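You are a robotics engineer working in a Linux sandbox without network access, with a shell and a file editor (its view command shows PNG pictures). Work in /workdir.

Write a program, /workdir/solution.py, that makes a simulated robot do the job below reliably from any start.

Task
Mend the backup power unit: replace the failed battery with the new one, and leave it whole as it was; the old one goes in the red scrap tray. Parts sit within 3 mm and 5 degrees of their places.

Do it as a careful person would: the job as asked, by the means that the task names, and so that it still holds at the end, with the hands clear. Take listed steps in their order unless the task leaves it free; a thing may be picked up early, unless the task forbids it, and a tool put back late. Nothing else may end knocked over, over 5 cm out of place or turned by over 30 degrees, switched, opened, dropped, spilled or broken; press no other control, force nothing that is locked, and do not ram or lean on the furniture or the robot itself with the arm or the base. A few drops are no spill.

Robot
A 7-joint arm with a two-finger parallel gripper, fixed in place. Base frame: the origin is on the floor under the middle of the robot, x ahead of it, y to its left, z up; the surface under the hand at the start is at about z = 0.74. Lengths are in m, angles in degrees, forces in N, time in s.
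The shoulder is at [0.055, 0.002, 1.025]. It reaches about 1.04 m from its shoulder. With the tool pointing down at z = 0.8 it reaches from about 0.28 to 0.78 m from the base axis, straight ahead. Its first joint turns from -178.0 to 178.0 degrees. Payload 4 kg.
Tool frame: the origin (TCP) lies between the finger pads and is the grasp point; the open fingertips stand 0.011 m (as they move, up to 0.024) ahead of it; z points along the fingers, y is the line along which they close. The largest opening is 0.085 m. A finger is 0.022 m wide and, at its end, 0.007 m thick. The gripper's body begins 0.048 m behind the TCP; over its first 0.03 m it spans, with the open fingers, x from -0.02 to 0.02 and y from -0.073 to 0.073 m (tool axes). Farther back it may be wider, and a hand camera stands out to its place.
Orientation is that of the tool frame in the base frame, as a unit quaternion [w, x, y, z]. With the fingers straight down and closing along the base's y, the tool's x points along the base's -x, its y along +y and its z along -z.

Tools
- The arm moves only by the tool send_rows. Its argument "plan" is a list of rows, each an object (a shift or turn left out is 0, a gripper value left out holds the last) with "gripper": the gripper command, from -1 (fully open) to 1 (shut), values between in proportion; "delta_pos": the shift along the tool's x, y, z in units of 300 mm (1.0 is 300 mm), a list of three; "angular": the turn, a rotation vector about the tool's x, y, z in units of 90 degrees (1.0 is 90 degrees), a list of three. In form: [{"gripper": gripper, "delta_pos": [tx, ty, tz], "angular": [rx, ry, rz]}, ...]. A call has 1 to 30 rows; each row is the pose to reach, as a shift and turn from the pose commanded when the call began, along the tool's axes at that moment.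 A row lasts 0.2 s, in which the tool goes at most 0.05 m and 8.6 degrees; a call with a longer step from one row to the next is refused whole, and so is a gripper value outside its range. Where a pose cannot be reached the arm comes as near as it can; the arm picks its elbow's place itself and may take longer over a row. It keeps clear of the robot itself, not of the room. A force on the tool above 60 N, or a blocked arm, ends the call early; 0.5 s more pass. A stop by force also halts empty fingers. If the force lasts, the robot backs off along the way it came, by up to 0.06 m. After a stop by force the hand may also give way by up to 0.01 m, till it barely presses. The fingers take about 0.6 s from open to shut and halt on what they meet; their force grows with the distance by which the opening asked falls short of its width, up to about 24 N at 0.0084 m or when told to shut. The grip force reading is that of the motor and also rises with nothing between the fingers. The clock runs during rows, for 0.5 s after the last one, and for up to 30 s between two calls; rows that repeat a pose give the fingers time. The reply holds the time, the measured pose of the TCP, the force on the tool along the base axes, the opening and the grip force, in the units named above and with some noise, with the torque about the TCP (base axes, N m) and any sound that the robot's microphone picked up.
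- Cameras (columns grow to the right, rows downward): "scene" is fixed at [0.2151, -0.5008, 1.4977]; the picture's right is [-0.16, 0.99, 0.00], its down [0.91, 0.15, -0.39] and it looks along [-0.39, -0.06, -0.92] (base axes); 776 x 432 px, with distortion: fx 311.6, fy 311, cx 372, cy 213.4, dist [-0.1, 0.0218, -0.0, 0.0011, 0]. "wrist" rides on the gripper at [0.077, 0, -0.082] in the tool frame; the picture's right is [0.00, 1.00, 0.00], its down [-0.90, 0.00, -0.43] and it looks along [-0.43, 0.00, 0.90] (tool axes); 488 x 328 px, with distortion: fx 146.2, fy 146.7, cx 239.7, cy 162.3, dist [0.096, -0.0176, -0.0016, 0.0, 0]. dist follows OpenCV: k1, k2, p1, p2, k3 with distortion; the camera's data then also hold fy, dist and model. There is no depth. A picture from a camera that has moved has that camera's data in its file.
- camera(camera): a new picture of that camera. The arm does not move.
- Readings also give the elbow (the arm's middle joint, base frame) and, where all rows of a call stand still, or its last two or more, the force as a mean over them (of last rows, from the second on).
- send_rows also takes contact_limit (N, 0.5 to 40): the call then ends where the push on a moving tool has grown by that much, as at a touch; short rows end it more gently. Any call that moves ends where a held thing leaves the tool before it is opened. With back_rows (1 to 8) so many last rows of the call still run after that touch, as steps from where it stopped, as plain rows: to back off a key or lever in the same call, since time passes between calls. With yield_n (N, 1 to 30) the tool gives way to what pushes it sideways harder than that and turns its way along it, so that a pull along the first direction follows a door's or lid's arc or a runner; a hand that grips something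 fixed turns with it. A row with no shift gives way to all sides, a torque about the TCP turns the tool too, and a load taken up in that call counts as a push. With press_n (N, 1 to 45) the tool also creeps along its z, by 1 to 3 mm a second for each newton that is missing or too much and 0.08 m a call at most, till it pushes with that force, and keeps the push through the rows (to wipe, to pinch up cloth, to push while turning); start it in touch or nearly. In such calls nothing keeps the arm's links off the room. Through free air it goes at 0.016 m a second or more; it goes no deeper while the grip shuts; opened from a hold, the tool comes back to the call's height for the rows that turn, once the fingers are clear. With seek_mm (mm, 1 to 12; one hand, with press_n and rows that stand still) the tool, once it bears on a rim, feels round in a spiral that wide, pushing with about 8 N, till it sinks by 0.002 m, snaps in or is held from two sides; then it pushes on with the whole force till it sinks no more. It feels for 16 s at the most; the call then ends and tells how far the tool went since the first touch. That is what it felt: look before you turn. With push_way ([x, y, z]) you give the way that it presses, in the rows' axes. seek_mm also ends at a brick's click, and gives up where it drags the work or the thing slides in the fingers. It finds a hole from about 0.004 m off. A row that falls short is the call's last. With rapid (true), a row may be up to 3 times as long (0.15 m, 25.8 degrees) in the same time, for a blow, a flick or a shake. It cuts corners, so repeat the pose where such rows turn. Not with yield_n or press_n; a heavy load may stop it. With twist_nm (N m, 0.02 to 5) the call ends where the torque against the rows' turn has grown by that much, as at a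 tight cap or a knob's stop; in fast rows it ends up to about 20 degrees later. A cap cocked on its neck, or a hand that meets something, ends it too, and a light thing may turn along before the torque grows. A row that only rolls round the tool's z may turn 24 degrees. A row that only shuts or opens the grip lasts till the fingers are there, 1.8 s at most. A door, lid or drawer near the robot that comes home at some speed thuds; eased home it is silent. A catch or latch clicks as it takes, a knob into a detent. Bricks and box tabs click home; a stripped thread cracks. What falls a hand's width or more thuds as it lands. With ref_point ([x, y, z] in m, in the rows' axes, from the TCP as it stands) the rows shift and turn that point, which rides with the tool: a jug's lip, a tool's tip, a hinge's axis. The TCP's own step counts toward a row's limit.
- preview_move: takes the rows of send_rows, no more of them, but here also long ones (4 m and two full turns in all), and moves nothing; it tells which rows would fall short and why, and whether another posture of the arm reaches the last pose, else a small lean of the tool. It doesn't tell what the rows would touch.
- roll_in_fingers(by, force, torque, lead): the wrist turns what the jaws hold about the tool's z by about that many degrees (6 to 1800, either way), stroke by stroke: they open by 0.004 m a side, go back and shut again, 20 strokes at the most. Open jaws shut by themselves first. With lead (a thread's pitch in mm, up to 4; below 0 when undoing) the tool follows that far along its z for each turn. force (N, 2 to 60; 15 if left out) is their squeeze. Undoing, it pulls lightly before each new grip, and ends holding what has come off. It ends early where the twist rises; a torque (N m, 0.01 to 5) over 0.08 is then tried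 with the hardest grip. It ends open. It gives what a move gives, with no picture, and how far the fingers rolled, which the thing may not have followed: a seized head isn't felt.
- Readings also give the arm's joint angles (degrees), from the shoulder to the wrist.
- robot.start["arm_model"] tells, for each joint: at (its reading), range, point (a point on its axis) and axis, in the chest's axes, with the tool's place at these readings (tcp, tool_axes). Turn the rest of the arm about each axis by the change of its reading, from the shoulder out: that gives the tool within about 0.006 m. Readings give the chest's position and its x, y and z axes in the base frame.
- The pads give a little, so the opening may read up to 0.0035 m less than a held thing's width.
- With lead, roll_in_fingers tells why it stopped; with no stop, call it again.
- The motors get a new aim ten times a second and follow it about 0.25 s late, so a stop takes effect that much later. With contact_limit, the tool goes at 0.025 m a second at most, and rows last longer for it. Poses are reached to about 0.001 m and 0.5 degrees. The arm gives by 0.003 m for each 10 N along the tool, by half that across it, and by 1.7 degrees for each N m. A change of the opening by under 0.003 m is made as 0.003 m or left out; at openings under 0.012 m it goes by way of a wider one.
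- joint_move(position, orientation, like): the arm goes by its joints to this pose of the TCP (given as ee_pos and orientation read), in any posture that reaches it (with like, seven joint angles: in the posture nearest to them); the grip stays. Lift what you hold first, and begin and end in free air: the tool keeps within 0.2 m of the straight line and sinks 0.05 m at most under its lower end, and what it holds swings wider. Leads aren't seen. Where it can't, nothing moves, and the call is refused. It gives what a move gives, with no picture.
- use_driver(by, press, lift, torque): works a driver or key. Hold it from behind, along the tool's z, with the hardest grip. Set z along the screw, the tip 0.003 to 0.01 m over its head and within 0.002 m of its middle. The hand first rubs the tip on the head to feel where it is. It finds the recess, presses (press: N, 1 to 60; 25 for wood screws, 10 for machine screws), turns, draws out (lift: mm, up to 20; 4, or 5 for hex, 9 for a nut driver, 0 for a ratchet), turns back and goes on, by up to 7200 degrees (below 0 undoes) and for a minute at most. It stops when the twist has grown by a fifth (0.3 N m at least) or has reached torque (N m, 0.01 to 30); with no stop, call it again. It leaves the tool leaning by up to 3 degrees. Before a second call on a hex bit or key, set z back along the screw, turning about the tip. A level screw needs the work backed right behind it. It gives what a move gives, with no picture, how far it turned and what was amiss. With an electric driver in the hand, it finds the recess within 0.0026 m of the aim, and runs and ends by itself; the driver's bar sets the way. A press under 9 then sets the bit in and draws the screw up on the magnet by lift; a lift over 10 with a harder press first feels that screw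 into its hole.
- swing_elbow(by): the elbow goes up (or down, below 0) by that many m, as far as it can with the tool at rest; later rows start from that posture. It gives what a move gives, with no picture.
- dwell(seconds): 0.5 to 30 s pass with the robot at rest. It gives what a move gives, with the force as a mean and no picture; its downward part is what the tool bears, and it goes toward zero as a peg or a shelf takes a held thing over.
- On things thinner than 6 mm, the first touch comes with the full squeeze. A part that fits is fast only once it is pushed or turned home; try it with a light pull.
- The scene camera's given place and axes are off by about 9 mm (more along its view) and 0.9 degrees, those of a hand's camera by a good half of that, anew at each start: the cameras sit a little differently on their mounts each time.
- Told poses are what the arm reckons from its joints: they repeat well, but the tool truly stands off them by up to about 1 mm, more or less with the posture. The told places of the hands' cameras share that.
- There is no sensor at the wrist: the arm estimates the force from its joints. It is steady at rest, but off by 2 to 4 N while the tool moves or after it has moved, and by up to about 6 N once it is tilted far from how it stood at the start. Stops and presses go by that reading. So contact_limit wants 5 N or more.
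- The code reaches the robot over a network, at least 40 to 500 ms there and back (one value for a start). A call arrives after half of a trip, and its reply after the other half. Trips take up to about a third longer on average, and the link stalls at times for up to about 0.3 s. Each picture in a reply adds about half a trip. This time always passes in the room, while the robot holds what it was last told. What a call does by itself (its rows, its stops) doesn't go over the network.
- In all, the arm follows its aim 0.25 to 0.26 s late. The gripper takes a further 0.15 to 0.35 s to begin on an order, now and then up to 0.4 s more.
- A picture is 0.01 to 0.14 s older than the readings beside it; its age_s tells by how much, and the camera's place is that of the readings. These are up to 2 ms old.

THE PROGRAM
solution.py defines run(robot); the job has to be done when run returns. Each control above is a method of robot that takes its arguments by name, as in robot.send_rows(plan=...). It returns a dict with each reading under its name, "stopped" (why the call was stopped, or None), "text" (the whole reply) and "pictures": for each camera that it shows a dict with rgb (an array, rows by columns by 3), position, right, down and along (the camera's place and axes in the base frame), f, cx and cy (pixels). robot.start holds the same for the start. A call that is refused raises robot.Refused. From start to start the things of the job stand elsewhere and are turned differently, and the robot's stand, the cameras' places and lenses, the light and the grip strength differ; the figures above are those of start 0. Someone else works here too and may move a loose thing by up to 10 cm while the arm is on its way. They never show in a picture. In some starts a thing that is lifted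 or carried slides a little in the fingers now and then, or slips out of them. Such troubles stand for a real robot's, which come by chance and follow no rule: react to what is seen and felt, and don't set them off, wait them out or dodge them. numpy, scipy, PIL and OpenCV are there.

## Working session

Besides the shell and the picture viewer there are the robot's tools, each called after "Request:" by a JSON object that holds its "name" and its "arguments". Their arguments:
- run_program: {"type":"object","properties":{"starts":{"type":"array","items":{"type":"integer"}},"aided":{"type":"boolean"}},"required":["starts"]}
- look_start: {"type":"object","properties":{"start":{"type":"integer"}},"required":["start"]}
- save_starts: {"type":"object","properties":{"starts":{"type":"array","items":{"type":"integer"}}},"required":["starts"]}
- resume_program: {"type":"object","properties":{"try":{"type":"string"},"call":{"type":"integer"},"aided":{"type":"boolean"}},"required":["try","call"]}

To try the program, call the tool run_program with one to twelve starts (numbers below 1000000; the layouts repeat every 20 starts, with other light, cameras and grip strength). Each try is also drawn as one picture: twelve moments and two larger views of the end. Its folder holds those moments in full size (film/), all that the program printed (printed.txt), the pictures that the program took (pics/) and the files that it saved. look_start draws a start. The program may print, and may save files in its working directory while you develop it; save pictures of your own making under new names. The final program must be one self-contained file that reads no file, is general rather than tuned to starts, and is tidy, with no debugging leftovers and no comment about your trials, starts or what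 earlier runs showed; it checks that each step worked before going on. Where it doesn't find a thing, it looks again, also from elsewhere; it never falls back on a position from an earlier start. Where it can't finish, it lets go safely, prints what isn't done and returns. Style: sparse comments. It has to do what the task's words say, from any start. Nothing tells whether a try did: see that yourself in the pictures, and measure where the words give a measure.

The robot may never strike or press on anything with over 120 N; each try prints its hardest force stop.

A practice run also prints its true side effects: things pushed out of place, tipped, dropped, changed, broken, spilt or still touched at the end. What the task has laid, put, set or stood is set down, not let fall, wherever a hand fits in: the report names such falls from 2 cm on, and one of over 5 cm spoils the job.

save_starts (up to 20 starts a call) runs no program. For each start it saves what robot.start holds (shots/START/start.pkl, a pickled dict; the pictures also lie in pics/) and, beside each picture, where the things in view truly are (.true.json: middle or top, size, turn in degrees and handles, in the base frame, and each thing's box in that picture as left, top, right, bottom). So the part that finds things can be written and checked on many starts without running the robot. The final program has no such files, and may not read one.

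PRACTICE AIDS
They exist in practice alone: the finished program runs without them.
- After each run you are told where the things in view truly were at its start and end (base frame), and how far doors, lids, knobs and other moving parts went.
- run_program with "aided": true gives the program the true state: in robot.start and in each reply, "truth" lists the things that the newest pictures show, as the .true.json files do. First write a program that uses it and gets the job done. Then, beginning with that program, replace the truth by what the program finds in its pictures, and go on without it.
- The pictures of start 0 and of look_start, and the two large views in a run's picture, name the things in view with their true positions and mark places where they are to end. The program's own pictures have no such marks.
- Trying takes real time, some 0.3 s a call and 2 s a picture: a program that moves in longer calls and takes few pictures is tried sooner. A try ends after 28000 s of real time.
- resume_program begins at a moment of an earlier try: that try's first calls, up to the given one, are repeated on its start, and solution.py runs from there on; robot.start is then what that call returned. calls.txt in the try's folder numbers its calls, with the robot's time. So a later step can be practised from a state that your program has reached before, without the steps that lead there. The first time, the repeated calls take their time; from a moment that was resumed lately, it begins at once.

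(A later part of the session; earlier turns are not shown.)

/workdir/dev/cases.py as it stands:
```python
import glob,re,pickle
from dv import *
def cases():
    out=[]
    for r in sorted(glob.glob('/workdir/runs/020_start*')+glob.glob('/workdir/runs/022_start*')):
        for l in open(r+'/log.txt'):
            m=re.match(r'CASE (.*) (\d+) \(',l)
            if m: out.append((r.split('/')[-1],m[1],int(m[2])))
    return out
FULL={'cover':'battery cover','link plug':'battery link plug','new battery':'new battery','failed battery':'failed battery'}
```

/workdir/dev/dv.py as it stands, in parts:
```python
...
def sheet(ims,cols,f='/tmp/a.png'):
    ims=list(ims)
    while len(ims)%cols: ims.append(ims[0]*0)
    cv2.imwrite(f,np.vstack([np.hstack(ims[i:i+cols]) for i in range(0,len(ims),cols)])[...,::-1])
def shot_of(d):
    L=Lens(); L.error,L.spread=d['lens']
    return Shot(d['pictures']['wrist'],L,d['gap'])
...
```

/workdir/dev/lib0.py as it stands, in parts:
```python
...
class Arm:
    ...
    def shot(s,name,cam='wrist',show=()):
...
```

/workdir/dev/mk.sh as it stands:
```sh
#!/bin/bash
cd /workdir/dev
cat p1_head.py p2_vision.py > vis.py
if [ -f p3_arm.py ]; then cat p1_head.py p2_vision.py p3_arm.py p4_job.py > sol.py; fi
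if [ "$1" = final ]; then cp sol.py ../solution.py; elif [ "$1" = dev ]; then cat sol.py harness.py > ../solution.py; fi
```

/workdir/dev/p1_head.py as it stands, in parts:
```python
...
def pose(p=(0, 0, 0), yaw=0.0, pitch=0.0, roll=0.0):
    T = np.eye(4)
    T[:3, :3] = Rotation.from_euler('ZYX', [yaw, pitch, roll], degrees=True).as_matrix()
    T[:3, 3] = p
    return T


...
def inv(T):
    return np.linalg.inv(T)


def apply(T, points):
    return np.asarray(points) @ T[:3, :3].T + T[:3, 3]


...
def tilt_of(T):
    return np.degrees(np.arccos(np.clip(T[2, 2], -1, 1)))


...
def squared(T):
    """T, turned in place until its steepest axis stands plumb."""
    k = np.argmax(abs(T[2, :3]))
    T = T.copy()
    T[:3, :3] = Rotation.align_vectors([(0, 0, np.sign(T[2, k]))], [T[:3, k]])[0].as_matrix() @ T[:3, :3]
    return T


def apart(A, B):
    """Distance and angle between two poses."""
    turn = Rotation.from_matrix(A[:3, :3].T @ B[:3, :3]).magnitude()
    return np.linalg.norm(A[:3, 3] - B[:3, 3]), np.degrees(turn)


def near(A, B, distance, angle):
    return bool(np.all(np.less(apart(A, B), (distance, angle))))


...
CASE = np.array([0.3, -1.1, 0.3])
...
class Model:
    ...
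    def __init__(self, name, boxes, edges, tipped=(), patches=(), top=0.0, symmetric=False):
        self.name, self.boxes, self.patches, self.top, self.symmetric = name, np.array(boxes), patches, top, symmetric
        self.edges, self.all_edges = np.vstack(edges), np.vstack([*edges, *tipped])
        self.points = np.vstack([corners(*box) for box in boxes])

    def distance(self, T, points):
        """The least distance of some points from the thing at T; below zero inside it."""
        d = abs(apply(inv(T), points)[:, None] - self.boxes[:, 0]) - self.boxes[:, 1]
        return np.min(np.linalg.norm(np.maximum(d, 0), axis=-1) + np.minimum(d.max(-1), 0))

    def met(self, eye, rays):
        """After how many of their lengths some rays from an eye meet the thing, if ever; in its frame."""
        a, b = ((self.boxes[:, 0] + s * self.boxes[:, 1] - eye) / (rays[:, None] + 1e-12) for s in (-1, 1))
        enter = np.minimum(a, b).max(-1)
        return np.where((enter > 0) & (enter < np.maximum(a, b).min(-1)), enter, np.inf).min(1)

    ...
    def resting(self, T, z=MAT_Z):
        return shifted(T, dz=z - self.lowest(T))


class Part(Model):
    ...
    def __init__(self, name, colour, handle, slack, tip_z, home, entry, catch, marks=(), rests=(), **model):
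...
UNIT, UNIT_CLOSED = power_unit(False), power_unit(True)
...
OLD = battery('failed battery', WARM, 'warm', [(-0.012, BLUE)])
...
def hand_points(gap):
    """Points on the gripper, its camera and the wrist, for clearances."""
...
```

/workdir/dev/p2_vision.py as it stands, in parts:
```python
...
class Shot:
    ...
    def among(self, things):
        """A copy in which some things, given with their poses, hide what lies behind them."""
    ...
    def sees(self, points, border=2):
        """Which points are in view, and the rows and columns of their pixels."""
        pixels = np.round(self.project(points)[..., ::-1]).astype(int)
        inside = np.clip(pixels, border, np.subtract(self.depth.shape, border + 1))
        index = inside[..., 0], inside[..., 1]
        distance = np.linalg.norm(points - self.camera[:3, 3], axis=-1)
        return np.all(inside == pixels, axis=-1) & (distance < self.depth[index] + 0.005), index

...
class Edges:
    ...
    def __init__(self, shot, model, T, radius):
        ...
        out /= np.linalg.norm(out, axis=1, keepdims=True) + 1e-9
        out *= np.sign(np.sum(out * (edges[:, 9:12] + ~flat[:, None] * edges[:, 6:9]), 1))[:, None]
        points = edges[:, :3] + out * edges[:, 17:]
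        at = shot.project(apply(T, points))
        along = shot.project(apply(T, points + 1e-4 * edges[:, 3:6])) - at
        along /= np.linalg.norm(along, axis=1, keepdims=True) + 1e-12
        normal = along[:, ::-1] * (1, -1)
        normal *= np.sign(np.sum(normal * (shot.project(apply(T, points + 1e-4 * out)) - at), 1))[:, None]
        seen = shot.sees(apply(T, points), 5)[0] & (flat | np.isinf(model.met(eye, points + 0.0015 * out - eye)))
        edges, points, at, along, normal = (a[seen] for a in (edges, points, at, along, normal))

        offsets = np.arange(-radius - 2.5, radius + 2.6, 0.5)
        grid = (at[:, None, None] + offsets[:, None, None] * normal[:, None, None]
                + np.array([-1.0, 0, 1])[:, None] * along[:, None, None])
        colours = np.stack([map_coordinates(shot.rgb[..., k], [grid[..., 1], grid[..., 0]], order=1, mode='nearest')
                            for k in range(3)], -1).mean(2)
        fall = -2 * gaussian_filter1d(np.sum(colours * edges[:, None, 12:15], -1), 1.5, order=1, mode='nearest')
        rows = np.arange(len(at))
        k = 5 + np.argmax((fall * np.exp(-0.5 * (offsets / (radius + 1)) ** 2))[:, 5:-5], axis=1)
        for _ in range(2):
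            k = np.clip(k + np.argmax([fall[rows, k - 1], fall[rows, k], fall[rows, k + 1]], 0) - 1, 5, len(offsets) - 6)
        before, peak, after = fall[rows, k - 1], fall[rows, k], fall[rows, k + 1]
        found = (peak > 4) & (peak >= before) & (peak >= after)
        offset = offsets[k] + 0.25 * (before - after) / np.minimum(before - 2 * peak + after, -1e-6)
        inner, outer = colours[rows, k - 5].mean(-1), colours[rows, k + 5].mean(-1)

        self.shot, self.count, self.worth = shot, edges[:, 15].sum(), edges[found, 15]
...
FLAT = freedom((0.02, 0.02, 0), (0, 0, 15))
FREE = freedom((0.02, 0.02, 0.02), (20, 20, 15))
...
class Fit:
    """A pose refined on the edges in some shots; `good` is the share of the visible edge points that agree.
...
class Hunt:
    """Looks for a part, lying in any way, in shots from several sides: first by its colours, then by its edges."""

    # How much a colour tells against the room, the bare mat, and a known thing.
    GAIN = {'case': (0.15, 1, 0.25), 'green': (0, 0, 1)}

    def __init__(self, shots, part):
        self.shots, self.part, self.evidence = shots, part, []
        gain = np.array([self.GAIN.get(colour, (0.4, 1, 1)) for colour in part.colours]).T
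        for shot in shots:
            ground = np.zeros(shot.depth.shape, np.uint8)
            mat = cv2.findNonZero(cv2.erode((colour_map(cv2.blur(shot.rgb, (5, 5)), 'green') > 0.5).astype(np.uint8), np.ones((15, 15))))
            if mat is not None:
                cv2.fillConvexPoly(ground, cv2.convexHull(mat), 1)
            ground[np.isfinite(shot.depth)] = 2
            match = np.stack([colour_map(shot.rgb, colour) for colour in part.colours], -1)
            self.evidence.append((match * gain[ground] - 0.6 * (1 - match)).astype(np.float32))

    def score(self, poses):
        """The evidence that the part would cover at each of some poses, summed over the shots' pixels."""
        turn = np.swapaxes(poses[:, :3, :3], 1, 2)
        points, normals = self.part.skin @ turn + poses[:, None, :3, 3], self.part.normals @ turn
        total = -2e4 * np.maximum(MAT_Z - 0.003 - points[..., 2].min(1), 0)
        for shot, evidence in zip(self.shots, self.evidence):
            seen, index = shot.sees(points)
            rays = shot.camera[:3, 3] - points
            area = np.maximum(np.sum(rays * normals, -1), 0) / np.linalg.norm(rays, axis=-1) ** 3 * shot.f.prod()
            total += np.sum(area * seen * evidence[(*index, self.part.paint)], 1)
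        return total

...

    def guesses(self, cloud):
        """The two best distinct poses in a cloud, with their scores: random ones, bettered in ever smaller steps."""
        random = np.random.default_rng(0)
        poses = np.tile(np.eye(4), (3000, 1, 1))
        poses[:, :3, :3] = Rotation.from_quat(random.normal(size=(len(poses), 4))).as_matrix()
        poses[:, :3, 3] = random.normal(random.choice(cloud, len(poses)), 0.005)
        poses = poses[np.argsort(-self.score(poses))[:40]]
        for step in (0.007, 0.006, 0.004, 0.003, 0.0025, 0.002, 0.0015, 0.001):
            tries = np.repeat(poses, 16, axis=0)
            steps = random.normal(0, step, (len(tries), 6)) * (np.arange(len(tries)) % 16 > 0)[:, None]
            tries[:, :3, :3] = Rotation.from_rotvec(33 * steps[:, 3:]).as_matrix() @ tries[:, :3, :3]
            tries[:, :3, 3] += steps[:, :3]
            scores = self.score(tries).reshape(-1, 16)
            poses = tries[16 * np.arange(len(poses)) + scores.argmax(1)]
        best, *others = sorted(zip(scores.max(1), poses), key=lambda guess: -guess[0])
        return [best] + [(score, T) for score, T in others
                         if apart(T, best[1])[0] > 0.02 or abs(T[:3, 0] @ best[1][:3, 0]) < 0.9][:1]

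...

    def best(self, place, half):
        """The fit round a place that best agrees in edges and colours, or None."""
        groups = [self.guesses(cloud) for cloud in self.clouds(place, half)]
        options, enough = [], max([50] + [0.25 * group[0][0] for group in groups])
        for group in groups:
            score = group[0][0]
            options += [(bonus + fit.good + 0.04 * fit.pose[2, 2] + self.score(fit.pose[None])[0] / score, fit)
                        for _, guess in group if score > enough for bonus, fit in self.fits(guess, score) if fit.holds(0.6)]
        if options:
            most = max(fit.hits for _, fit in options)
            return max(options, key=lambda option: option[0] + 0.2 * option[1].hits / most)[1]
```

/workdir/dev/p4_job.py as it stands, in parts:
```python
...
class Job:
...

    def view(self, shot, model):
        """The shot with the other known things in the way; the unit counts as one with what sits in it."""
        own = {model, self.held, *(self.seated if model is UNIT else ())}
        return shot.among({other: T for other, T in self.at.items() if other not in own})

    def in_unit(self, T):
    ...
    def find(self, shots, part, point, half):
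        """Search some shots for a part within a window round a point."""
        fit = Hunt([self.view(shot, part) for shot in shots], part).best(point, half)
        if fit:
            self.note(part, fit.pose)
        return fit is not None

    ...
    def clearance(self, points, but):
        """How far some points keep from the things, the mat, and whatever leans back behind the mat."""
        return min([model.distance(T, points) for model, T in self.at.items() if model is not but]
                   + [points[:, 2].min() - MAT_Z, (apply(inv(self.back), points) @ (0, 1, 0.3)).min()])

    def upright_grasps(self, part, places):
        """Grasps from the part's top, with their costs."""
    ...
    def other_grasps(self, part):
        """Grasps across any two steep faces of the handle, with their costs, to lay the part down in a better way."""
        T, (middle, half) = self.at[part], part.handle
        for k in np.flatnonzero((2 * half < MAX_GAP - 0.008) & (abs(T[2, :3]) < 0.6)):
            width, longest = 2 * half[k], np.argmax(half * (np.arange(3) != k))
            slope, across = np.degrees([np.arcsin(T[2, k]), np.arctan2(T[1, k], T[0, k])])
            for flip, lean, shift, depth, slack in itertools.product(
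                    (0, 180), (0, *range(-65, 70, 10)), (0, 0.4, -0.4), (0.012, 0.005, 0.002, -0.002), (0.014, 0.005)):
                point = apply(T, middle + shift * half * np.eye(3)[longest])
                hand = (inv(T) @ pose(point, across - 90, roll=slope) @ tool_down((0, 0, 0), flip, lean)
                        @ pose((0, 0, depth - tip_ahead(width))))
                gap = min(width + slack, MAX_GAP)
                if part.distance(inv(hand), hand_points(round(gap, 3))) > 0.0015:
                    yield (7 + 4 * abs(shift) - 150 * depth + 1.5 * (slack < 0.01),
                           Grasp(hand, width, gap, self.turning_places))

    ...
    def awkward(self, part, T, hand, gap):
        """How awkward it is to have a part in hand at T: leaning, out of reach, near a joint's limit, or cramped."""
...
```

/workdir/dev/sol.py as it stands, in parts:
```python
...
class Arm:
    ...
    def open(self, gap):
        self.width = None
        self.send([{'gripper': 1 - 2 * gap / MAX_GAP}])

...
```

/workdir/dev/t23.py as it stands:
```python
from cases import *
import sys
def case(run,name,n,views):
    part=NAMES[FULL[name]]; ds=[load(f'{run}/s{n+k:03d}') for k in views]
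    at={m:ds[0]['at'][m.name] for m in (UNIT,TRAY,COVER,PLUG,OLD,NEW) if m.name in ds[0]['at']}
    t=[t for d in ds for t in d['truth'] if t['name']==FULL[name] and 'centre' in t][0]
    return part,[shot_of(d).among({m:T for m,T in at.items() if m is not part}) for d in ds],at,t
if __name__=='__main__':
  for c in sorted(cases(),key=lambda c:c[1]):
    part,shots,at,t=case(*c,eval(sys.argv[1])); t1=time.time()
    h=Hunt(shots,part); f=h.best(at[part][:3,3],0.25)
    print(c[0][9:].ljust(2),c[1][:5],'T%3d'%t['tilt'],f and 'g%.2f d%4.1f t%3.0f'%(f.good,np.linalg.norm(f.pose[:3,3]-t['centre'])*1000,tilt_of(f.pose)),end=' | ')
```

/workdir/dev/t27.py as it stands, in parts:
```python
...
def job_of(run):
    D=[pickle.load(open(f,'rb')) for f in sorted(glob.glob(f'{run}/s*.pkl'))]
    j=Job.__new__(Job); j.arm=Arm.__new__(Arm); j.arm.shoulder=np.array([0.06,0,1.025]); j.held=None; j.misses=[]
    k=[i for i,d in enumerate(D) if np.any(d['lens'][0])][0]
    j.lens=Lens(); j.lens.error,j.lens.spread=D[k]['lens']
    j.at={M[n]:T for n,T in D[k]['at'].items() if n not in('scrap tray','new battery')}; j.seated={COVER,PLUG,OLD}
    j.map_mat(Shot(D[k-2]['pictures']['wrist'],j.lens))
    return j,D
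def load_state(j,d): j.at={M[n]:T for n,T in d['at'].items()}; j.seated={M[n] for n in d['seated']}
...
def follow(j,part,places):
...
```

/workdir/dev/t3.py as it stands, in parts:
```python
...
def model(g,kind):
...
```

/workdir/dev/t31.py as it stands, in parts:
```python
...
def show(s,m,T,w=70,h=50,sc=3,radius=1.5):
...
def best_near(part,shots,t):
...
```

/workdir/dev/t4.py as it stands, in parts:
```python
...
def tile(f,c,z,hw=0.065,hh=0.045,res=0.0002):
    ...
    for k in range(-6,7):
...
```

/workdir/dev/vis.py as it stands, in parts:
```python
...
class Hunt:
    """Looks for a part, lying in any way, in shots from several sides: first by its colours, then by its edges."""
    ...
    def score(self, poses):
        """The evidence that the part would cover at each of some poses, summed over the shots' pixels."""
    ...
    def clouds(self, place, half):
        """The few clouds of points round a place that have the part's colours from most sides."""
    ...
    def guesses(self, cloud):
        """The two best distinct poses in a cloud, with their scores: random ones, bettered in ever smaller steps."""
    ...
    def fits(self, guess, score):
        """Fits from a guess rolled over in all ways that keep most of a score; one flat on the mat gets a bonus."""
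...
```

View /tmp/a.png

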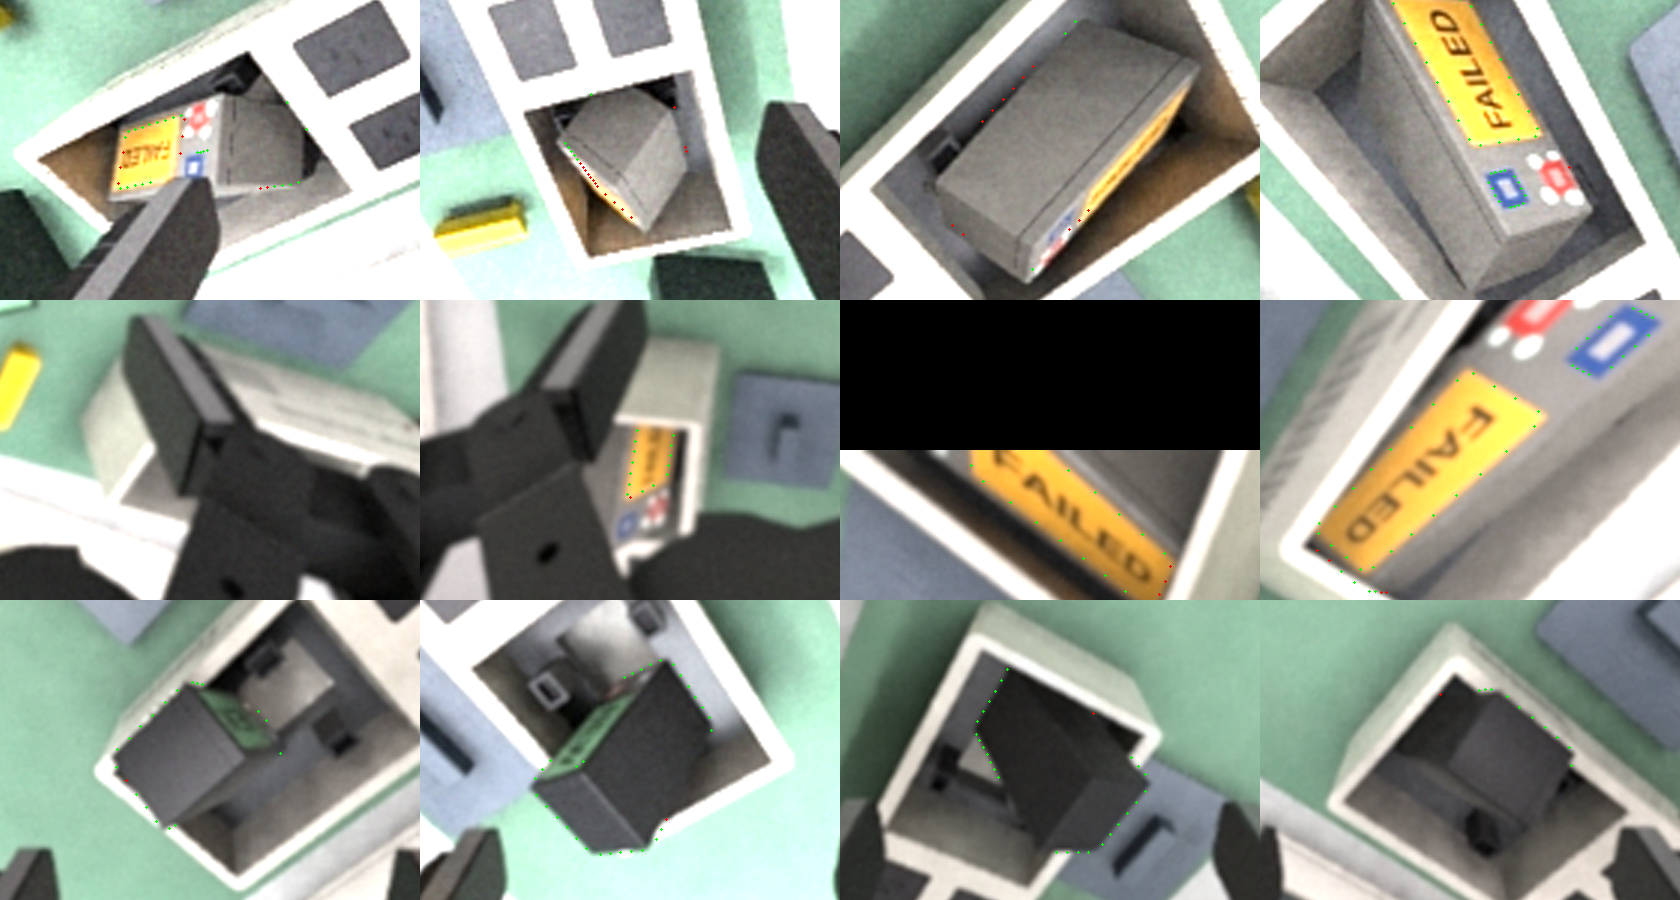

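```bash
cd /workdir/dev; cat t27.py; grep -n "" ../runs/023_start10/log.txt | grep -E "== pick new|grasp|gap 0.05[3-9]|^[0-9]*:[A-Z]" | cut -c1-170 | head -40
```

```text
from sol import *
import pickle,glob,time,sys,re
np.set_printoptions(precision=2,suppress=True,linewidth=200)
M={m.name:m for m in (UNIT,TRAY,COVER,PLUG,OLD,NEW)}
def job_of(run):
    D=[pickle.load(open(f,'rb')) for f in sorted(glob.glob(f'{run}/s*.pkl'))]
    j=Job.__new__(Job); j.arm=Arm.__new__(Arm); j.arm.shoulder=np.array([0.06,0,1.025]); j.held=None; j.misses=[]
    k=[i for i,d in enumerate(D) if np.any(d['lens'][0])][0]
    j.lens=Lens(); j.lens.error,j.lens.spread=D[k]['lens']
    j.at={M[n]:T for n,T in D[k]['at'].items() if n not in('scrap tray','new battery')}; j.seated={COVER,PLUG,OLD}
    j.map_mat(Shot(D[k-2]['pictures']['wrist'],j.lens))
    return j,D
def load_state(j,d): j.at={M[n]:T for n,T in d['at'].items()}; j.seated={M[n] for n in d['seated']}
def rel(j,T): return '(%.0f,%.0f)'%tuple(apply(inv(j.at[UNIT]),T[:3,3])[:2]*1000)
def follow(j,part,places):
    seq=rel(j,j.at[part])+'t%.0f'%tilt_of(j.at[part]); worst=0
    for step in range(6):
        t=time.time()
        try: g=j.plan_grasp(part,places)
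        except Trouble: return seq+' NOWAY',99
        t=time.time()-t
        c=j.awkward(part,j.at[part],g.hand,g.gap); lean=180-tilt_of(j.at[part]@g.hand)
        goal=j.best_goal(part,g.places(part),g.hand,g.gap)[1]; c2=j.awkward(part,goal,g.hand,g.gap); worst=max(worst,c,c2)
        seq+=' [w%.0f L%.0f/%.0f c%.1f/%.1f %.0fs]'%(g.width*1000,lean,180-tilt_of(goal@g.hand),c,c2,t)
        if g.places==places: return seq,worst
        j.at[part]=goal; seq+=rel(j,goal)+'t%.0f'%tilt_of(goal)
    return seq+' LOOP',99
if __name__=='__main__':
    import cases
    for run,name,n in sorted(cases.cases(),key=lambda c:c[1])[int(sys.argv[1])::2]:
        j,D=job_of('/workdir/runs/'+run); part=M[name]; load_state(j,D[n-1]); j.seated.discard(part)
        if part is PLUG and tilt_of(j.at[COVER])>10: j.at[COVER]=j.parking(COVER)[0][1]
        if part is NEW: j.seated=set(); j.at={m:T for m,T in j.at.items() if m in (UNIT,TRAY,NEW)}; j.at[COVER]=j.at[UNIT]@pose((0,.135,.014)); 
        shots=[Shot(D[n-1+k]['pictures']['wrist'],j.lens,D[n-1+k]['gap']) for k in (0,1,3,4)]
        if not j.find(shots,part,j.at[part][:3,3],0.25): print(run,name,'not found'); continue
        print(run[9:],name[:5],follow(j,part,j.home_place if part is NEW else j.parking)[0],flush=True)
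15:     grasp [ 0.    0.   21.45] (0.0 0.0 105.5 y-0.0 t0.0) w16/36 c0.0 parking 0.1s
38:     grasp [ 0.    0.   23.26] (31.3 -0.0 84.8 y-90.0 t0.0) w22/34 c0.3 parking 0.1s
61:     grasp [ 0.    0.   27.29] (-0.3 -0.0 59.3 y-0.0 t0.0) w43/53 c0.2 tray_places 0.0s
81:  #50 t83 n1  (252.0 1.1 58.0 y-0.3 t-0.1) F [1.5, -0.2, 0.7] gap 0.0535 0.0 j3 -41 j7 46  
82:  #51 t84 n3  (252.3 2.2 120.1 y-0.3 t-0.1) F [1.5, -0.1, 0.4] gap 0.0535 0.1 j3 -42 j7 48  
86:== pick new battery
87:     grasp [ 0.    0.   27.29] (-171.1 31.0 53.3 y-127.5 t-0.0) w43/53 c0.0 home_place 0.2s
88:  #53 t89 n18  (-171.9 31.6 122.3 y-127.5 t-0.3) F [-0.4, 0.2, 1.6] gap 0.0535 0.1 j3 -18 j7 -31  
91:  #55 t90 n2  (-170.7 30.3 122.2 y-127.4 t-0.1) F [-0.3, 0.3, 1.6] gap 0.0535 0.1 j3 -18 j7 -31  
92:  #56 t94 n15 cont=12 (-170.8 30.3 53.1 y-127.4 t-0.1) F [1.2, -0.3, 0.0] gap 0.0535 0.2 j3 -16 j7 -32  
101:DROP new battery (-15.3 15.4 61.0 y-89.7 t0.0) tilt 90 shot 20
102:The new battery left the fingers.
114:== pick new battery
115:     grasp [-27.4   -3.65  -0.  ] (-16.4 25.3 86.2 y-89.8 t-5.0) w52/66 c0.2 turning_places 4.6s
120:The new battery is laid down to be taken anew.
144:== pick new battery
145:     grasp [-7.27 -0.    7.27] (-193.4 123.8 55.8 y-0.4 t-45.0) w43/57 c0.6 turning_places 3.2s
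146:  #94 t197 n2  (-215.5 161.6 170.3 y109.1 t-0.3) F [0.7, -0.8, -0.2] gap 0.0571 0.0 j3 6 j7 -132  
147:  #95 t202 n23  (-202.1 136.8 152.6 y-88.6 t-0.2) F [1.3, 0.6, 0.7] gap 0.0571 0.0 j3 -35 j7 5  
148:  #96 t205 n13  (-193.9 124.2 144.2 y-0.7 t-0.2) F [0.0, -0.5, -0.1] gap 0.0571 0.0 j3 -56 j7 78  
149:  #97 t208 n8  (-193.2 124.2 143.7 y-0.4 t-45.2) F [1.4, -0.2, 1.4] gap 0.0571 0.2 [-62  45 -34 100  71  78  38]  
150:  #98 t212 n19 cont=12 (-193.6 123.7 56.2 y-0.4 t-45.2) F [2.3, -0.5, 1.3] gap 0.0571 0.0 [-60  55 -30 101  77  73  28]  
151:  #99 t214 n1  (-193.4 123.1 56.6 y-0.5 t-44.9) F [2.6, -1.0, 1.1] gap 0.0547 36.3 [-60  55 -30 101  77  73  28]  
152:  #100 t215 n2  (-193.4 123.1 56.6 y-0.5 t-44.9) F [2.6, -0.8, 1.1] gap 0.0547 35.6 [-60  55 -30 101  77  73  28]  
153:  #101 t216 n1  (-193.4 123.1 56.5 y-0.5 t-44.9) F [2.5, -0.8, 1.0] gap 0.0576 0.1 [-60  55 -30 101  77  73  28]  
154:Trying again: the fingers missed the new battery.
156:  #102 t218 n4  (-193.2 123.7 144.4 y-0.4 t-45.0) F [2.3, -0.1, 1.1] gap 0.0576 0.0 [-62  45 -33  99  70  77  38]  
168:== pick new battery
169:     grasp [-7.27 -0.    7.27] (-193.4 123.9 55.8 y179.8 t-45.0) w43/57 c0.6 turning_places 3.2s
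170:  #113 t248 n2  (-216.0 160.6 170.6 y109.5 t-0.2) F [0.9, 0.2, 0.7] gap 0.0571 0.0 j3 7 j7 -131  
171:  #114 t251 n11  (-192.9 124.0 144.0 y179.7 t-0.1) F [1.1, -1.0, -0.1] gap 0.0571 0.0 j3 -10 j7 -74  
172:  #115 t253 n8  (-193.9 123.5 143.8 y179.5 t-44.9) F [0.7, 0.5, 0.3] gap 0.0571 0.1 [ -32   40   15  101   47   53 -126]  
173:  #116 t258 n19 cont=12 (-193.5 124.2 55.2 y179.6 t-44.9) F [1.6, -0.3, 1.3] gap 0.0571 0.1 [ -31   50   16  102   50   44 -135]  
174:  #117 t259 n1  (-193.2 123.8 55.1 y179.9 t-44.9) F [2.3, -0.7, 1.5] gap 0.0552 36.1 [ -31   50   16  102   50   44 -135]  
175:  #118 t260 n2  (-193.2 123.8 55.1 y179.8 t-44.9) F [2.1, -0.4, 1.7] gap 0.0552 36.2 [ -31   50   16  102   50   44 -135]  
176:  #119 t262 n1  (-193.4 124.3 54.9 y179.8 t-45.0) F [2.2, -0.1, 0.7] gap 0.0571 0.1 [ -31   50   16  102   50   44 -135]  
177:Trying again: the fingers missed the new battery.
179:  #120 t263 n4  (-193.5 124.3 144.7 y179.8 t-44.9) F [1.8, -0.3, 0.9] gap 0.0571 0.0 [ -32   40   14  101   47   54 -125]  
191:== pick new battery
192:     grasp [-26.67  -0.     7.27] (-193.1 124.0 75.2 y-0.3 t-45.0) w43/57 c0.6 turning_places 5.1s
```

```bash
cd /workdir/dev; python3 - <<'E'
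s=open('p4_job.py').read()
s=s.replace('''                if part.distance(inv(hand), hand_points(round(gap, 3))) > 0.0015:
''','''                x, _, z = apply(inv(hand), part.frame).T
                if z[abs(x) < 0.024].min(initial=0) > -0.03 and part.distance(inv(hand), hand_points(round(gap, 3))) > 0.0015:
''')
open('p4_job.py','w').write(s)
E
./mk.sh; cat > t32.py <<'E'
from t27 import *
R=Rotation.from_matrix([[ 0.92,0.29,-0.27],[0,0.68,0.73],[0.39,-0.67,0.63]]).as_matrix()
for run,n in (('023_start8',27),('023_start9',39)):
    j,D=job_of('/workdir/runs/'+run); load_state(j,D[n-1])
    T=pose((-0.0045,0.002,0.056)); T[:3,:3]=R
    j.at[OLD]=j.at[UNIT]@T
    print(follow(j,OLD,j.tray_places))
    j.at[OLD]=j.at[UNIT]@T
    gs=sorted(((c+j.awkward(OLD,j.at[OLD],g.hand,g.gap),c,g) for c,g in [*j.upright_grasps(OLD,j.tray_places),*j.other_grasps(OLD)]),key=lambda o:o[0])
    for a,c,g in gs[:4]: print('%.1f %.1f'%(a,c),g.width,g.gap,g.hand[:3,3]*1000,'lean %.0f'%(180-tilt_of(j.at[OLD]@g.hand)),'room %.1f'%(1000*j.clearance(apply(j.at[OLD]@g.hand,hand_points(round(g.gap,3))),OLD)))
E
python3 t32.py
```

```text
('(-4,2)t51 [w43 L63/20 c26.5/0.0 1s]', np.float64(26.543320153132672))
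27.7 1.2 0.043 0.053 [-7.62  0.   29.7 ] lean 63 room -3.7
28.2 2.0 0.043 0.053 [-17.62   0.    29.7 ] lean 63 room -3.7
28.2 1.7 0.043 0.053 [-7.62 -0.   29.7 ] lean 63 room -3.7
28.4 1.8 0.043 0.053 [-7.62  0.   32.7 ] lean 63 room -3.7
('(-4,2)t51 [w43 L63/20 c27.2/0.0 1s]', np.float64(27.16041399968781))
28.4 1.2 0.043 0.053 [-7.62  0.   29.7 ] lean 63 room -3.7
28.7 2.0 0.043 0.053 [-17.62   0.    29.7 ] lean 63 room -3.7
28.9 1.7 0.043 0.053 [-7.62 -0.   29.7 ] lean 63 room -3.7
29.0 1.8 0.043 0.053 [-7.62  0.   32.7 ] lean 63 room -3.7
```

```bash
cd /workdir/runs; ls | wc -l; for d in 0*; do [ -f $d/log.txt ] || continue; grep -q DROP $d/log.txt && continue; awk -v d=$d '/^== (pick|lay|insert|put)/{st=$0} /left the tool/{match($0,/\([^)]*\)/); print d, st, substr($0,RSTART,RLENGTH)}' $d/log.txt; done | sed 's/== //; s/_start/\//' | cut -c1-90 | sort -k3,4 | awk '{k=$3$4$5$6$7$8} {print}' | head -70
```

```text
101
017/30 insert cover (-0.1 135.3 133.7 y-0.2 t-0.2)
017/32 insert cover (-0.1 -0.0 133.4 y-0.3 t-0.5)
013/12 insert cover (-0.5 133.6 133.9 y-0.7 t-0.0)
013/2 lay failed battery (-1.3 -0.4 151.8 y-0.4 t-0.1)
011/12 lay link plug (-128.1 -5.4 86.0 y-89.5 t0.2)
016/16 lay link plug (139.0 144.5 83.8 y179.9 t-55.0)
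016/16 lay link plug (140.2 145.7 62.2 y179.5 t-55.1)
017/20 insert new battery (-0.4 -0.1 149.4 y0.4 t-0.2)
017/26 insert new battery (-148.4 -39.7 152.1 y165.8 t-0.0)
020/2 pick new battery (-156.4 39.4 180.9 y-104.3 t-0.3)
```

```bash
cd /workdir/runs; n=0; for d in 0*; do f=$d/log.txt; [ -f $f ] || continue; grep -q "DROP\|CASE" $f && continue; n=$((n+1)); awk -v d=$d '/^  #[0-9]+ t/{match($0,/\([^)]*\)/); p=substr($0,RSTART,RLENGTH)} /left the fingers|slipped/{print d, $2,$3, p}' $f; done | sed 's/_start/\//' | cut -c1-90 | sort -k2,3; for d in 0*; do f=$d/log.txt; [ -f $f ] || continue; grep -q "DROP\|CASE" $f && continue; echo $d; done | wc -l; grep -h "left the" 021*/printed.txt
```

```text
013/12 cover left (-0.5 133.6 133.9 y-0.7 t-0.0)
017/30 cover left (-0.1 135.3 133.7 y-0.2 t-0.2)
017/32 cover left (-0.1 -0.0 133.4 y-0.3 t-0.5)
013/2 failed battery (-1.3 -0.4 151.8 y-0.4 t-0.1)
011/12 link plug (-128.1 -5.4 86.0 y-89.5 t0.2)
016/16 link plug (139.0 144.5 83.8 y179.9 t-55.0)
016/16 link plug (140.2 145.7 62.2 y179.5 t-55.1)
016/16 link plug (160.3 134.4 41.1 y-0.4 t-34.8)
017/20 new battery (-0.4 -0.1 149.4 y0.4 t-0.2)
017/26 new battery (-148.4 -39.7 152.1 y165.8 t-0.0)
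43
The new battery left the fingers.
The new battery left the fingers.
The new battery left the fingers.
The new battery left the fingers.
The cover left the fingers.
The failed battery left the fingers.
```

```bash
cd /workdir/dev; python3 - <<'E'
s=open('p2_vision.py').read()
s=s.replace("GAIN = {'case': (0.15, 1, 0.25), 'green': (0, 0, 1)}","GAIN = {'case': (0.05, 1, 0.05), 'green': (0, 0, 1)}")
s=s.replace('''        seen = shot.sees(apply(T, points), 5)[0] & (flat | np.isinf(model.met(eye, points + 0.0015 * out - eye)))
        edges, points, at, along, normal = (a[seen] for a in (edges, points, at, along, normal))
''','''        seen, index = shot.sees(apply(T, points), 5)
        seen &= flat | np.isinf(model.met(eye, points + 0.0015 * out - eye))
        either = np.isfinite(shot.depth[index]) & np.all(edges[:, 12:15] == CASE, axis=1)  # things may be darker still
        edges, points, at, along, normal, either = (a[seen] for a in (edges, points, at, along, normal, either))
''')
s=s.replace('''        rows = np.arange(len(at))
''','''        fall[either] = abs(fall[either])
        rows = np.arange(len(at))
''')
open('p2_vision.py','w').write(s)
E
./mk.sh; export OMP_NUM_THREADS=1 OPENBLAS_NUM_THREADS=1; python3 t31.py; time python3 t30.py battery
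```

```text
('023_start8', 'failed battery', 27) 0.8044226694915256 121.50000000000003 [-0.99  0.34 -0.33] 52.1887726471636 [570.29]
[[ 0.91  0.3  -0.28 -0.01]
 [ 0.    0.67  0.74  0.  ]
 [ 0.41 -0.67  0.61  0.06]
 [ 0.    0.    0.    1.  ]]
('023_start9', 'failed battery', 39) 0.7193347193347188 69.19999999999996 [ 1.58  0.26 -0.56] 50.68103404220308 [558.35]
[[ 0.92  0.28 -0.26 -0.  ]
 [-0.    0.69  0.73  0.  ]
 [ 0.39 -0.67  0.63  0.06]
 [ 0.    0.    0.    1.  ]]
('023_start10', 'new battery', 46) 0.5724431818181819 48.360000000000014 [-0.86 -1.   -0.54] 90.64123258357864 [670.23]
[[-0.01 -0.01  1.   -0.02]
 [-0.48  0.88  0.    0.01]
 [-0.88 -0.48 -0.01  0.06]
 [ 0.    0.    0.    1.  ]]
20 / 24 time 11.9
BAD 023/10#21 new  T90 None | 023/10#46 new  T90 None | 023/8#31 fail T53 None | 023/9#31 fail T51 None
LOW 023/10#50 new  T90 g0.69 h35 d1.4 t90 | 023/10#54 new  T90 g0.64 h46 d1.7 t90 | 023/10#58 new  T90 g0.67 h48 d1.8 t90
real	2m34.885s
user	4m35.099s
sys	0m19.411s
```

```bash
cd /workdir/dev; cat > t29.py <<'E'
from t23 import *
from t31 import best_near
CS=[('023_start10','new battery',21),('023_start10','new battery',46),('023_start8','failed battery',31),('023_start9','failed battery',31)]
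if __name__=='__main__':
  for c in CS:
    part,shots,at,t=case(*c,(0,1,2,3)); t1=time.time()
    h=Hunt(shots,part); f=best_near(part,shots,t)
    print(c,'TRUE good %.2f hits %.0f sc %.0f'%(f.good,f.hits,h.score(f.pose[None])[0]))
    for cloud in h.clouds(at[part][:3,3],0.25):
        g=h.guesses(cloud)
        for sc,G in g:
            print('  guess %.0f d%.1f a%.0f'%(sc,np.linalg.norm(G[:3,3]-t['centre'])*1000,apart(G,f.pose)[1]),end=': ')
            if sc>0.25*g[0][0] and sc>50:
              fs=sorted(h.fits(G,g[0][0]),key=lambda o:-o[1].good)[:2]
              for b,F in fs:
                print('g%.2f h%.0f d%.1f sc%.0f'%(F.good,F.hits,np.linalg.norm(F.pose[:3,3]-t['centre'])*1000,h.score(F.pose[None])[0]),end=' | ')
            print()
E
python3 t29.py
```

```text
('023_start10', 'new battery', 21) TRUE good 0.67 hits 47 sc 763
  guess 713 d10.8 a127: g0.17 h13 d14.1 sc396 | g0.15 h13 d21.5 sc-14 | 
  guess 681 d17.1 a39: g0.30 h30 d24.0 sc678 | 
  guess 579 d110.6 a158: g0.23 h5 d117.1 sc-145 | g0.20 h4 d112.2 sc291 | 
  guess 480 d91.3 a108: g0.18 h8 d98.7 sc241 | g0.15 h8 d100.4 sc-154 | 
  guess 580 d19.0 a41: g0.15 h13 d25.4 sc404 | 
  guess 574 d62.4 a97: g0.12 h7 d67.5 sc87 | 
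  guess 504 d70.0 a109: g0.26 h20 d80.8 sc-233 | g0.24 h13 d76.6 sc41 | 
  guess 409 d71.1 a133: g0.14 h9 d81.8 sc79 | 
('023_start10', 'new battery', 46) TRUE good 0.57 hits 48 sc 670
  guess 692 d8.5 a180: g0.29 h19 d4.3 sc343 | 
  guess 527 d10.7 a144: g0.29 h20 d10.9 sc338 | 
  guess 589 d119.7 a169: g0.43 h18 d121.8 sc380 | g0.25 h24 d119.2 sc423 | 
  guess 576 d78.9 a100: g0.43 h22 d87.2 sc192 | g0.24 h14 d89.6 sc155 | 
  guess 466 d25.2 a109: g0.31 h26 d35.4 sc-38 | 
  guess 422 d28.3 a169: g0.27 h27 d25.6 sc119 | 
  guess 587 d75.9 a101: g0.30 h14 d82.6 sc261 | g0.20 h10 d81.2 sc185 | 
  guess 435 d63.6 a107: g0.11 h7 d77.5 sc110 | g0.11 h7 d81.9 sc113 | 
('023_start8', 'failed battery', 31) TRUE good 0.80 hits 121 sc 566
  guess 948 d28.4 a172: g0.51 h59 d28.9 sc658 | 
  guess 692 d21.6 a52: g0.20 h26 d27.5 sc134 | 
  guess -164 d164.0 a105: 
  guess -340 d159.1 a160: 
  guess 855 d32.1 a175: g0.51 h59 d29.0 sc661 | g0.34 h60 d29.2 sc131 | 
  guess 541 d29.6 a157: g0.23 h29 d26.4 sc225 | 
  guess -168 d181.5 a174: 
  guess -741 d126.5 a49: 
('023_start9', 'failed battery', 31) TRUE good 0.76 hits 120 sc 623
  guess 1102 d20.8 a175: g0.53 h63 d27.7 sc590 | g0.30 h61 d27.7 sc104 | 
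  guess 1019 d10.3 a178: g0.51 h77 d6.0 sc521 | 
  guess 183 d150.7 a109: g0.40 h51 d158.9 sc-139 | g0.34 h38 d162.5 sc-359 | 
  guess 107 d153.7 a163: 
  guess -884 d321.6 a74: 
  guess -886 d320.3 a137: 
```

```bash
cd /workdir/dev; python3 - <<'E'
s=open('p1_head.py').read()
s=s.replace('''    def distance(self, T, points):
        """The least distance of some points from the thing at T; below zero inside it."""
        d = abs(apply(inv(T), points)[:, None] - self.boxes[:, 0]) - self.boxes[:, 1]
        return np.min(np.linalg.norm(np.maximum(d, 0), axis=-1) + np.minimum(d.max(-1), 0))
''','''    def distance(self, T, points):
        """The least distance of some points from the thing at T; below zero inside it."""
        d = abs(apply(inv(T), points)[:, None] - self.boxes[:, 0]) - self.boxes[:, 1]
        return np.min(np.linalg.norm(np.maximum(d, 0), axis=-1) + np.minimum(d.max(-1), 0))

    def contains(self, T, points):
        """Which points lie well inside the thing at T."""
        points = apply(inv(T), points)
        return np.any([np.all(abs(points - middle) < half - 0.001, axis=-1) for middle, half in self.boxes], axis=0)
''')
open('p1_head.py','w').write(s)
s=open('p2_vision.py').read()
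s=s.replace('''    def __init__(self, shots, part):
        self.shots, self.part, self.evidence = shots, part, []
''','''    def __init__(self, shots, part, things):
        self.shots, self.part, self.things, self.evidence = [shot.among(things) for shot in shots], part, things, []
''')
s=s.replace('''for colour in part.colours]).T
        for shot in shots:''','''for colour in part.colours]).T
        for shot in self.shots:''')
s=s.replace('''        for shot, evidence in zip(self.shots, self.evidence):
            seen, index = shot.sees(points)
''','''        total -= 60 * sum(model.contains(T, points[:, ::3]).sum(1) for model, T in self.things.items())
        for shot, evidence in zip(self.shots, self.evidence):
            seen, index = shot.sees(points)
''')
open('p2_vision.py','w').write(s)
s=open('p4_job.py').read()
s=s.replace('''    def view(self, shot, model):
        """The shot with the other known things in the way; the unit counts as one with what sits in it."""
        own = {model, self.held, *(self.seated if model is UNIT else ())}
        return shot.among({other: T for other, T in self.at.items() if other not in own})
''','''    def others(self, model):
        """The other known things that lie about; the unit counts as one with what sits in it."""
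        own = {model, self.held, *(self.seated if model is UNIT else ())}
        return {other: T for other, T in self.at.items() if other not in own}

    def view(self, shot, model):
        return shot.among(self.others(model))
''')
s=s.replace("Hunt([self.view(shot, part) for shot in shots], part)","Hunt(shots, part, self.others(part))")
open('p4_job.py','w').write(s)
import re
s=open('t23.py').read()
s=s.replace("return part,[shot_of(d).among({m:T for m,T in at.items() if m is not part}) for d in ds],at,t","global TH; TH.clear(); TH.update({m:T for m,T in at.items() if m is not part})\n    return part,[shot_of(d).among(TH) for d in ds],at,t").replace("def case(","TH={}\ndef case(")
open('t23.py','w').write(s)
for f in ('t23.py','t29.py','t30.py','t31.py'):
    s=open(f).read(); open(f,'w').write(s.replace('Hunt(shots,part)','Hunt(shots,part,TH)'))
E
./mk.sh; export OMP_NUM_THREADS=1 OPENBLAS_NUM_THREADS=1; python3 t29.py
```

```text
('023_start10', 'new battery', 21) TRUE good 0.67 hits 47 sc 699
  guess 704 d22.5 a31: g0.32 h29 d21.5 sc694 | 
  guess 635 d4.1 a176: g0.31 h32 d8.2 sc431 | 
  guess 15 d71.7 a158: 
  guess -306 d134.8 a105: 
  guess 681 d3.9 a10: g0.67 h47 d1.2 sc703 | g0.31 h20 d1.7 sc407 | 
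  guess 261 d17.7 a81: 
  guess 108 d52.7 a92: g0.31 h24 d60.2 sc-263 | 
  guess -74 d56.5 a135: 
('023_start10', 'new battery', 46) TRUE good 0.69 hits 35 sc 675
  guess 663 d3.6 a128: g0.43 h30 d12.6 sc225 | g0.39 h30 d13.2 sc-262 | 
  guess 618 d14.3 a15: g0.37 h26 d22.7 sc271 | g0.27 h22 d17.8 sc414 | 
  guess -114 d69.7 a163: 
  guess -241 d126.4 a169: 
  guess 324 d27.2 a149: g0.17 h18 d31.3 sc88 | 
  guess 323 d34.6 a111: g0.20 h20 d39.7 sc178 | g0.17 h12 d38.8 sc256 | 
  guess 202 d63.6 a94: g0.29 h29 d54.1 sc-635 | 
  guess 109 d51.3 a136: 
('023_start8', 'failed battery', 31) TRUE good 0.80 hits 121 sc 566
  guess 687 d11.9 a175: g0.50 h75 d6.3 sc628 | 
  guess 614 d33.0 a160: g0.51 h59 d29.1 sc129 | 
  guess -214 d169.1 a107: 
  guess -342 d162.0 a161: 
  guess 372 d34.4 a166: g0.51 h59 d29.1 sc127 | 
  guess 43 d47.9 a178: 
  guess -168 d181.5 a174: 
  guess -765 d129.9 a49: 
('023_start9', 'failed battery', 31) TRUE good 0.76 hits 120 sc 623
  guess 974 d8.2 a176: g0.53 h80 d5.6 sc525 | 
  guess 783 d24.1 a178: g0.52 h62 d27.7 sc107 | 
  guess 194 d153.4 a162: g0.40 h52 d158.8 sc-138 | g0.34 h40 d162.3 sc-325 | 
  guess -104 d155.8 a83: 
  guess -782 d327.7 a165: 
  guess -869 d345.8 a136: 
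```

```bash
cd /workdir/dev; python3 - <<'E'
s=open('p2_vision.py').read()
a=s.index('    def guesses(self, cloud):'); b=s.index('    def best(self, place, half):')
s=s[:a]+'''    def improve(self, poses, steps):
        """Scores and poses, best first, after random tries round each of some poses in ever smaller steps."""
        for step in steps:
            tries = np.repeat(poses, 16, axis=0)
            moves = self.random.normal(0, step, (len(tries), 6)) * (np.arange(len(tries)) % 16 > 0)[:, None]
            tries[:, :3, :3] = Rotation.from_rotvec(33 * moves[:, 3:]).as_matrix() @ tries[:, :3, :3]
            tries[:, :3, 3] += moves[:, :3]
            scores = self.score(tries).reshape(-1, 16)
            poses = tries[16 * np.arange(len(poses)) + scores.argmax(1)]
        return sorted(zip(scores.max(1), poses), key=lambda guess: -guess[0])

    def guesses(self, cloud):
        """The two best distinct poses in a cloud, with their scores."""
        poses = np.tile(np.eye(4), (3000, 1, 1))
        poses[:, :3, :3] = Rotation.from_quat(self.random.normal(size=(len(poses), 4))).as_matrix()
        poses[:, :3, 3] = self.random.normal(self.random.choice(cloud, len(poses)), 0.005)
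        poses = poses[np.argsort(-self.score(poses))[:40]]
        best, *others = self.improve(poses, (0.007, 0.006, 0.004, 0.003, 0.0025, 0.002, 0.0015, 0.001))
        return [best] + [(score, T) for score, T in others
                         if apart(T, best[1])[0] > 0.02 or abs(T[:3, 0] @ best[1][:3, 0]) < 0.9][:1]

    def fits(self, guess, least):
        """Fits from a guess rolled over in all ways that score enough; one flat on the mat gets a bonus."""
        part, body = self.part, pose(self.part.boxes[0, 0])
        rolled = np.array([guess @ body @ pose(yaw=yaw, roll=roll) @ inv(body)
                           for yaw in ((0,) if part.symmetric else (0, 180)) for roll in range(0, 360, 45)])
        for score, T in self.improve(rolled, (0.004, 0.003, 0.003, 0.002, 0.0015, 0.001)):
            if score > least:
                fit = Fit(self.shots, part, T, FREE)
                yield 0, fit
                flat = part.resting(squared(fit.pose))
                if near(fit.pose, flat, 0.012, 25):
                    yield 0.1, Fit(self.shots, part, flat, FLAT)

'''+s[b:]
s=s.replace("for bonus, fit in self.fits(guess, score) if","for bonus, fit in self.fits(guess, 0.6 * score) if")
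s=s.replace('''part, things, []
''','''part, things, []
        self.random = np.random.default_rng(0)
''')
open('p2_vision.py','w').write(s)
s=open('t29.py').read(); open('t29.py','w').write(s.replace('h.fits(G,g[0][0])','h.fits(G,0.6*g[0][0])'))
E
./mk.sh; export OMP_NUM_THREADS=1 OPENBLAS_NUM_THREADS=1; time python3 t30.py
```

```text
62 / 63 time 11.5
BAD 023/7#8 cove T0 g0.93 h133 d12.9 t180
LOW 020/0#7 cove T69 g0.71 h60 d0.9 t69 | 020/15#7 cove T67 g0.68 h61 d0.3 t67 | 023/10#21 new  T90 g0.67 h47 d1.2 t90 | 023/10#46 new  T90 g0.69 h35 d1.4 t90 | 023/10#50 new  T90 g0.69 h35 d1.4 t90 | 023/10#54 new  T90 g0.64 h46 d1.7 t90 | 023/10#58 new  T90 g0.67 h49 d1.8 t90 | 023/8#12 cove T0 g0.68 h116 d2.1 t0
real	6m32.839s
user	11m56.662s
sys	0m27.228s
```

```bash
cd /workdir/dev; cat > t33.py <<'E'
from t23 import *
from t31 import show
ims=[]
for c in [('023_start7','cover',8),('023_start8','cover',12)]:
    part,shots,at,t=case(*c,(0,1,2,3))
    h=Hunt(shots,part,TH); al=[]
    for cloud in list(h.clouds(at[part][:3,3],0.25))[:1]:
        g=h.guesses(cloud)
        for sc,G in g:
            print('  guess %.0f d%.1f t%.0f'%(sc,np.linalg.norm(G[:3,3]-t['centre'])*1000,tilt_of(G)),end=': ')
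            for b,F in h.fits(G,0.6*g[0][0]):
                print('g%.2f h%.0f d%.1f t%.0f sc%.0f'%(F.good,F.hits,np.linalg.norm(F.pose[:3,3]-t['centre'])*1000,tilt_of(F.pose),h.score(F.pose[None])[0]),end=' | '); al.append(F)
            print()
    F=min(al,key=lambda F:np.linalg.norm(F.pose[:3,3]-t['centre']))
    ims+=[show(s,part,F.pose,w=100,h=75,sc=2) for s in shots]
sheet(ims,4)
E
python3 t33.py
```

```text
  guess 16737 d12.6 t177: g0.93 h133 d12.9 t180 sc15883 | g0.94 h146 d1.1 t0 sc15993 | g0.94 h146 d1.1 t0 sc15993 | g0.93 h133 d12.9 t180 sc15882 | g0.94 h146 d1.1 t0 sc15993 | g0.93 h133 d12.9 t180 sc15883 | 
  guess 16452 d9.5 t8: g0.93 h133 d12.9 t180 sc15883 | g0.94 h146 d1.1 t0 sc15993 | g0.93 h133 d12.9 t180 sc15883 | g0.94 h146 d1.1 t0 sc15993 | g0.93 h133 d12.9 t180 sc15883 | g0.93 h145 d1.1 t0 sc15951 | 
  guess 20128 d16.4 t177: g0.64 h95 d12.7 t180 sc19074 | g0.68 h116 d2.0 t0 sc18971 | g0.64 h95 d12.7 t180 sc19074 | g0.64 h95 d12.7 t180 sc19074 | g0.68 h116 d2.0 t0 sc18970 | g0.46 h78 d8.5 t5 sc18106 | 
  guess 18719 d8.3 t13: g0.68 h116 d2.0 t0 sc18972 | g0.64 h95 d12.7 t180 sc19074 | g0.64 h95 d12.7 t180 sc19058 | g0.68 h116 d2.0 t0 sc18971 | g0.68 h116 d2.0 t0 sc18972 | g0.64 h95 d12.7 t180 sc19059 | 
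```

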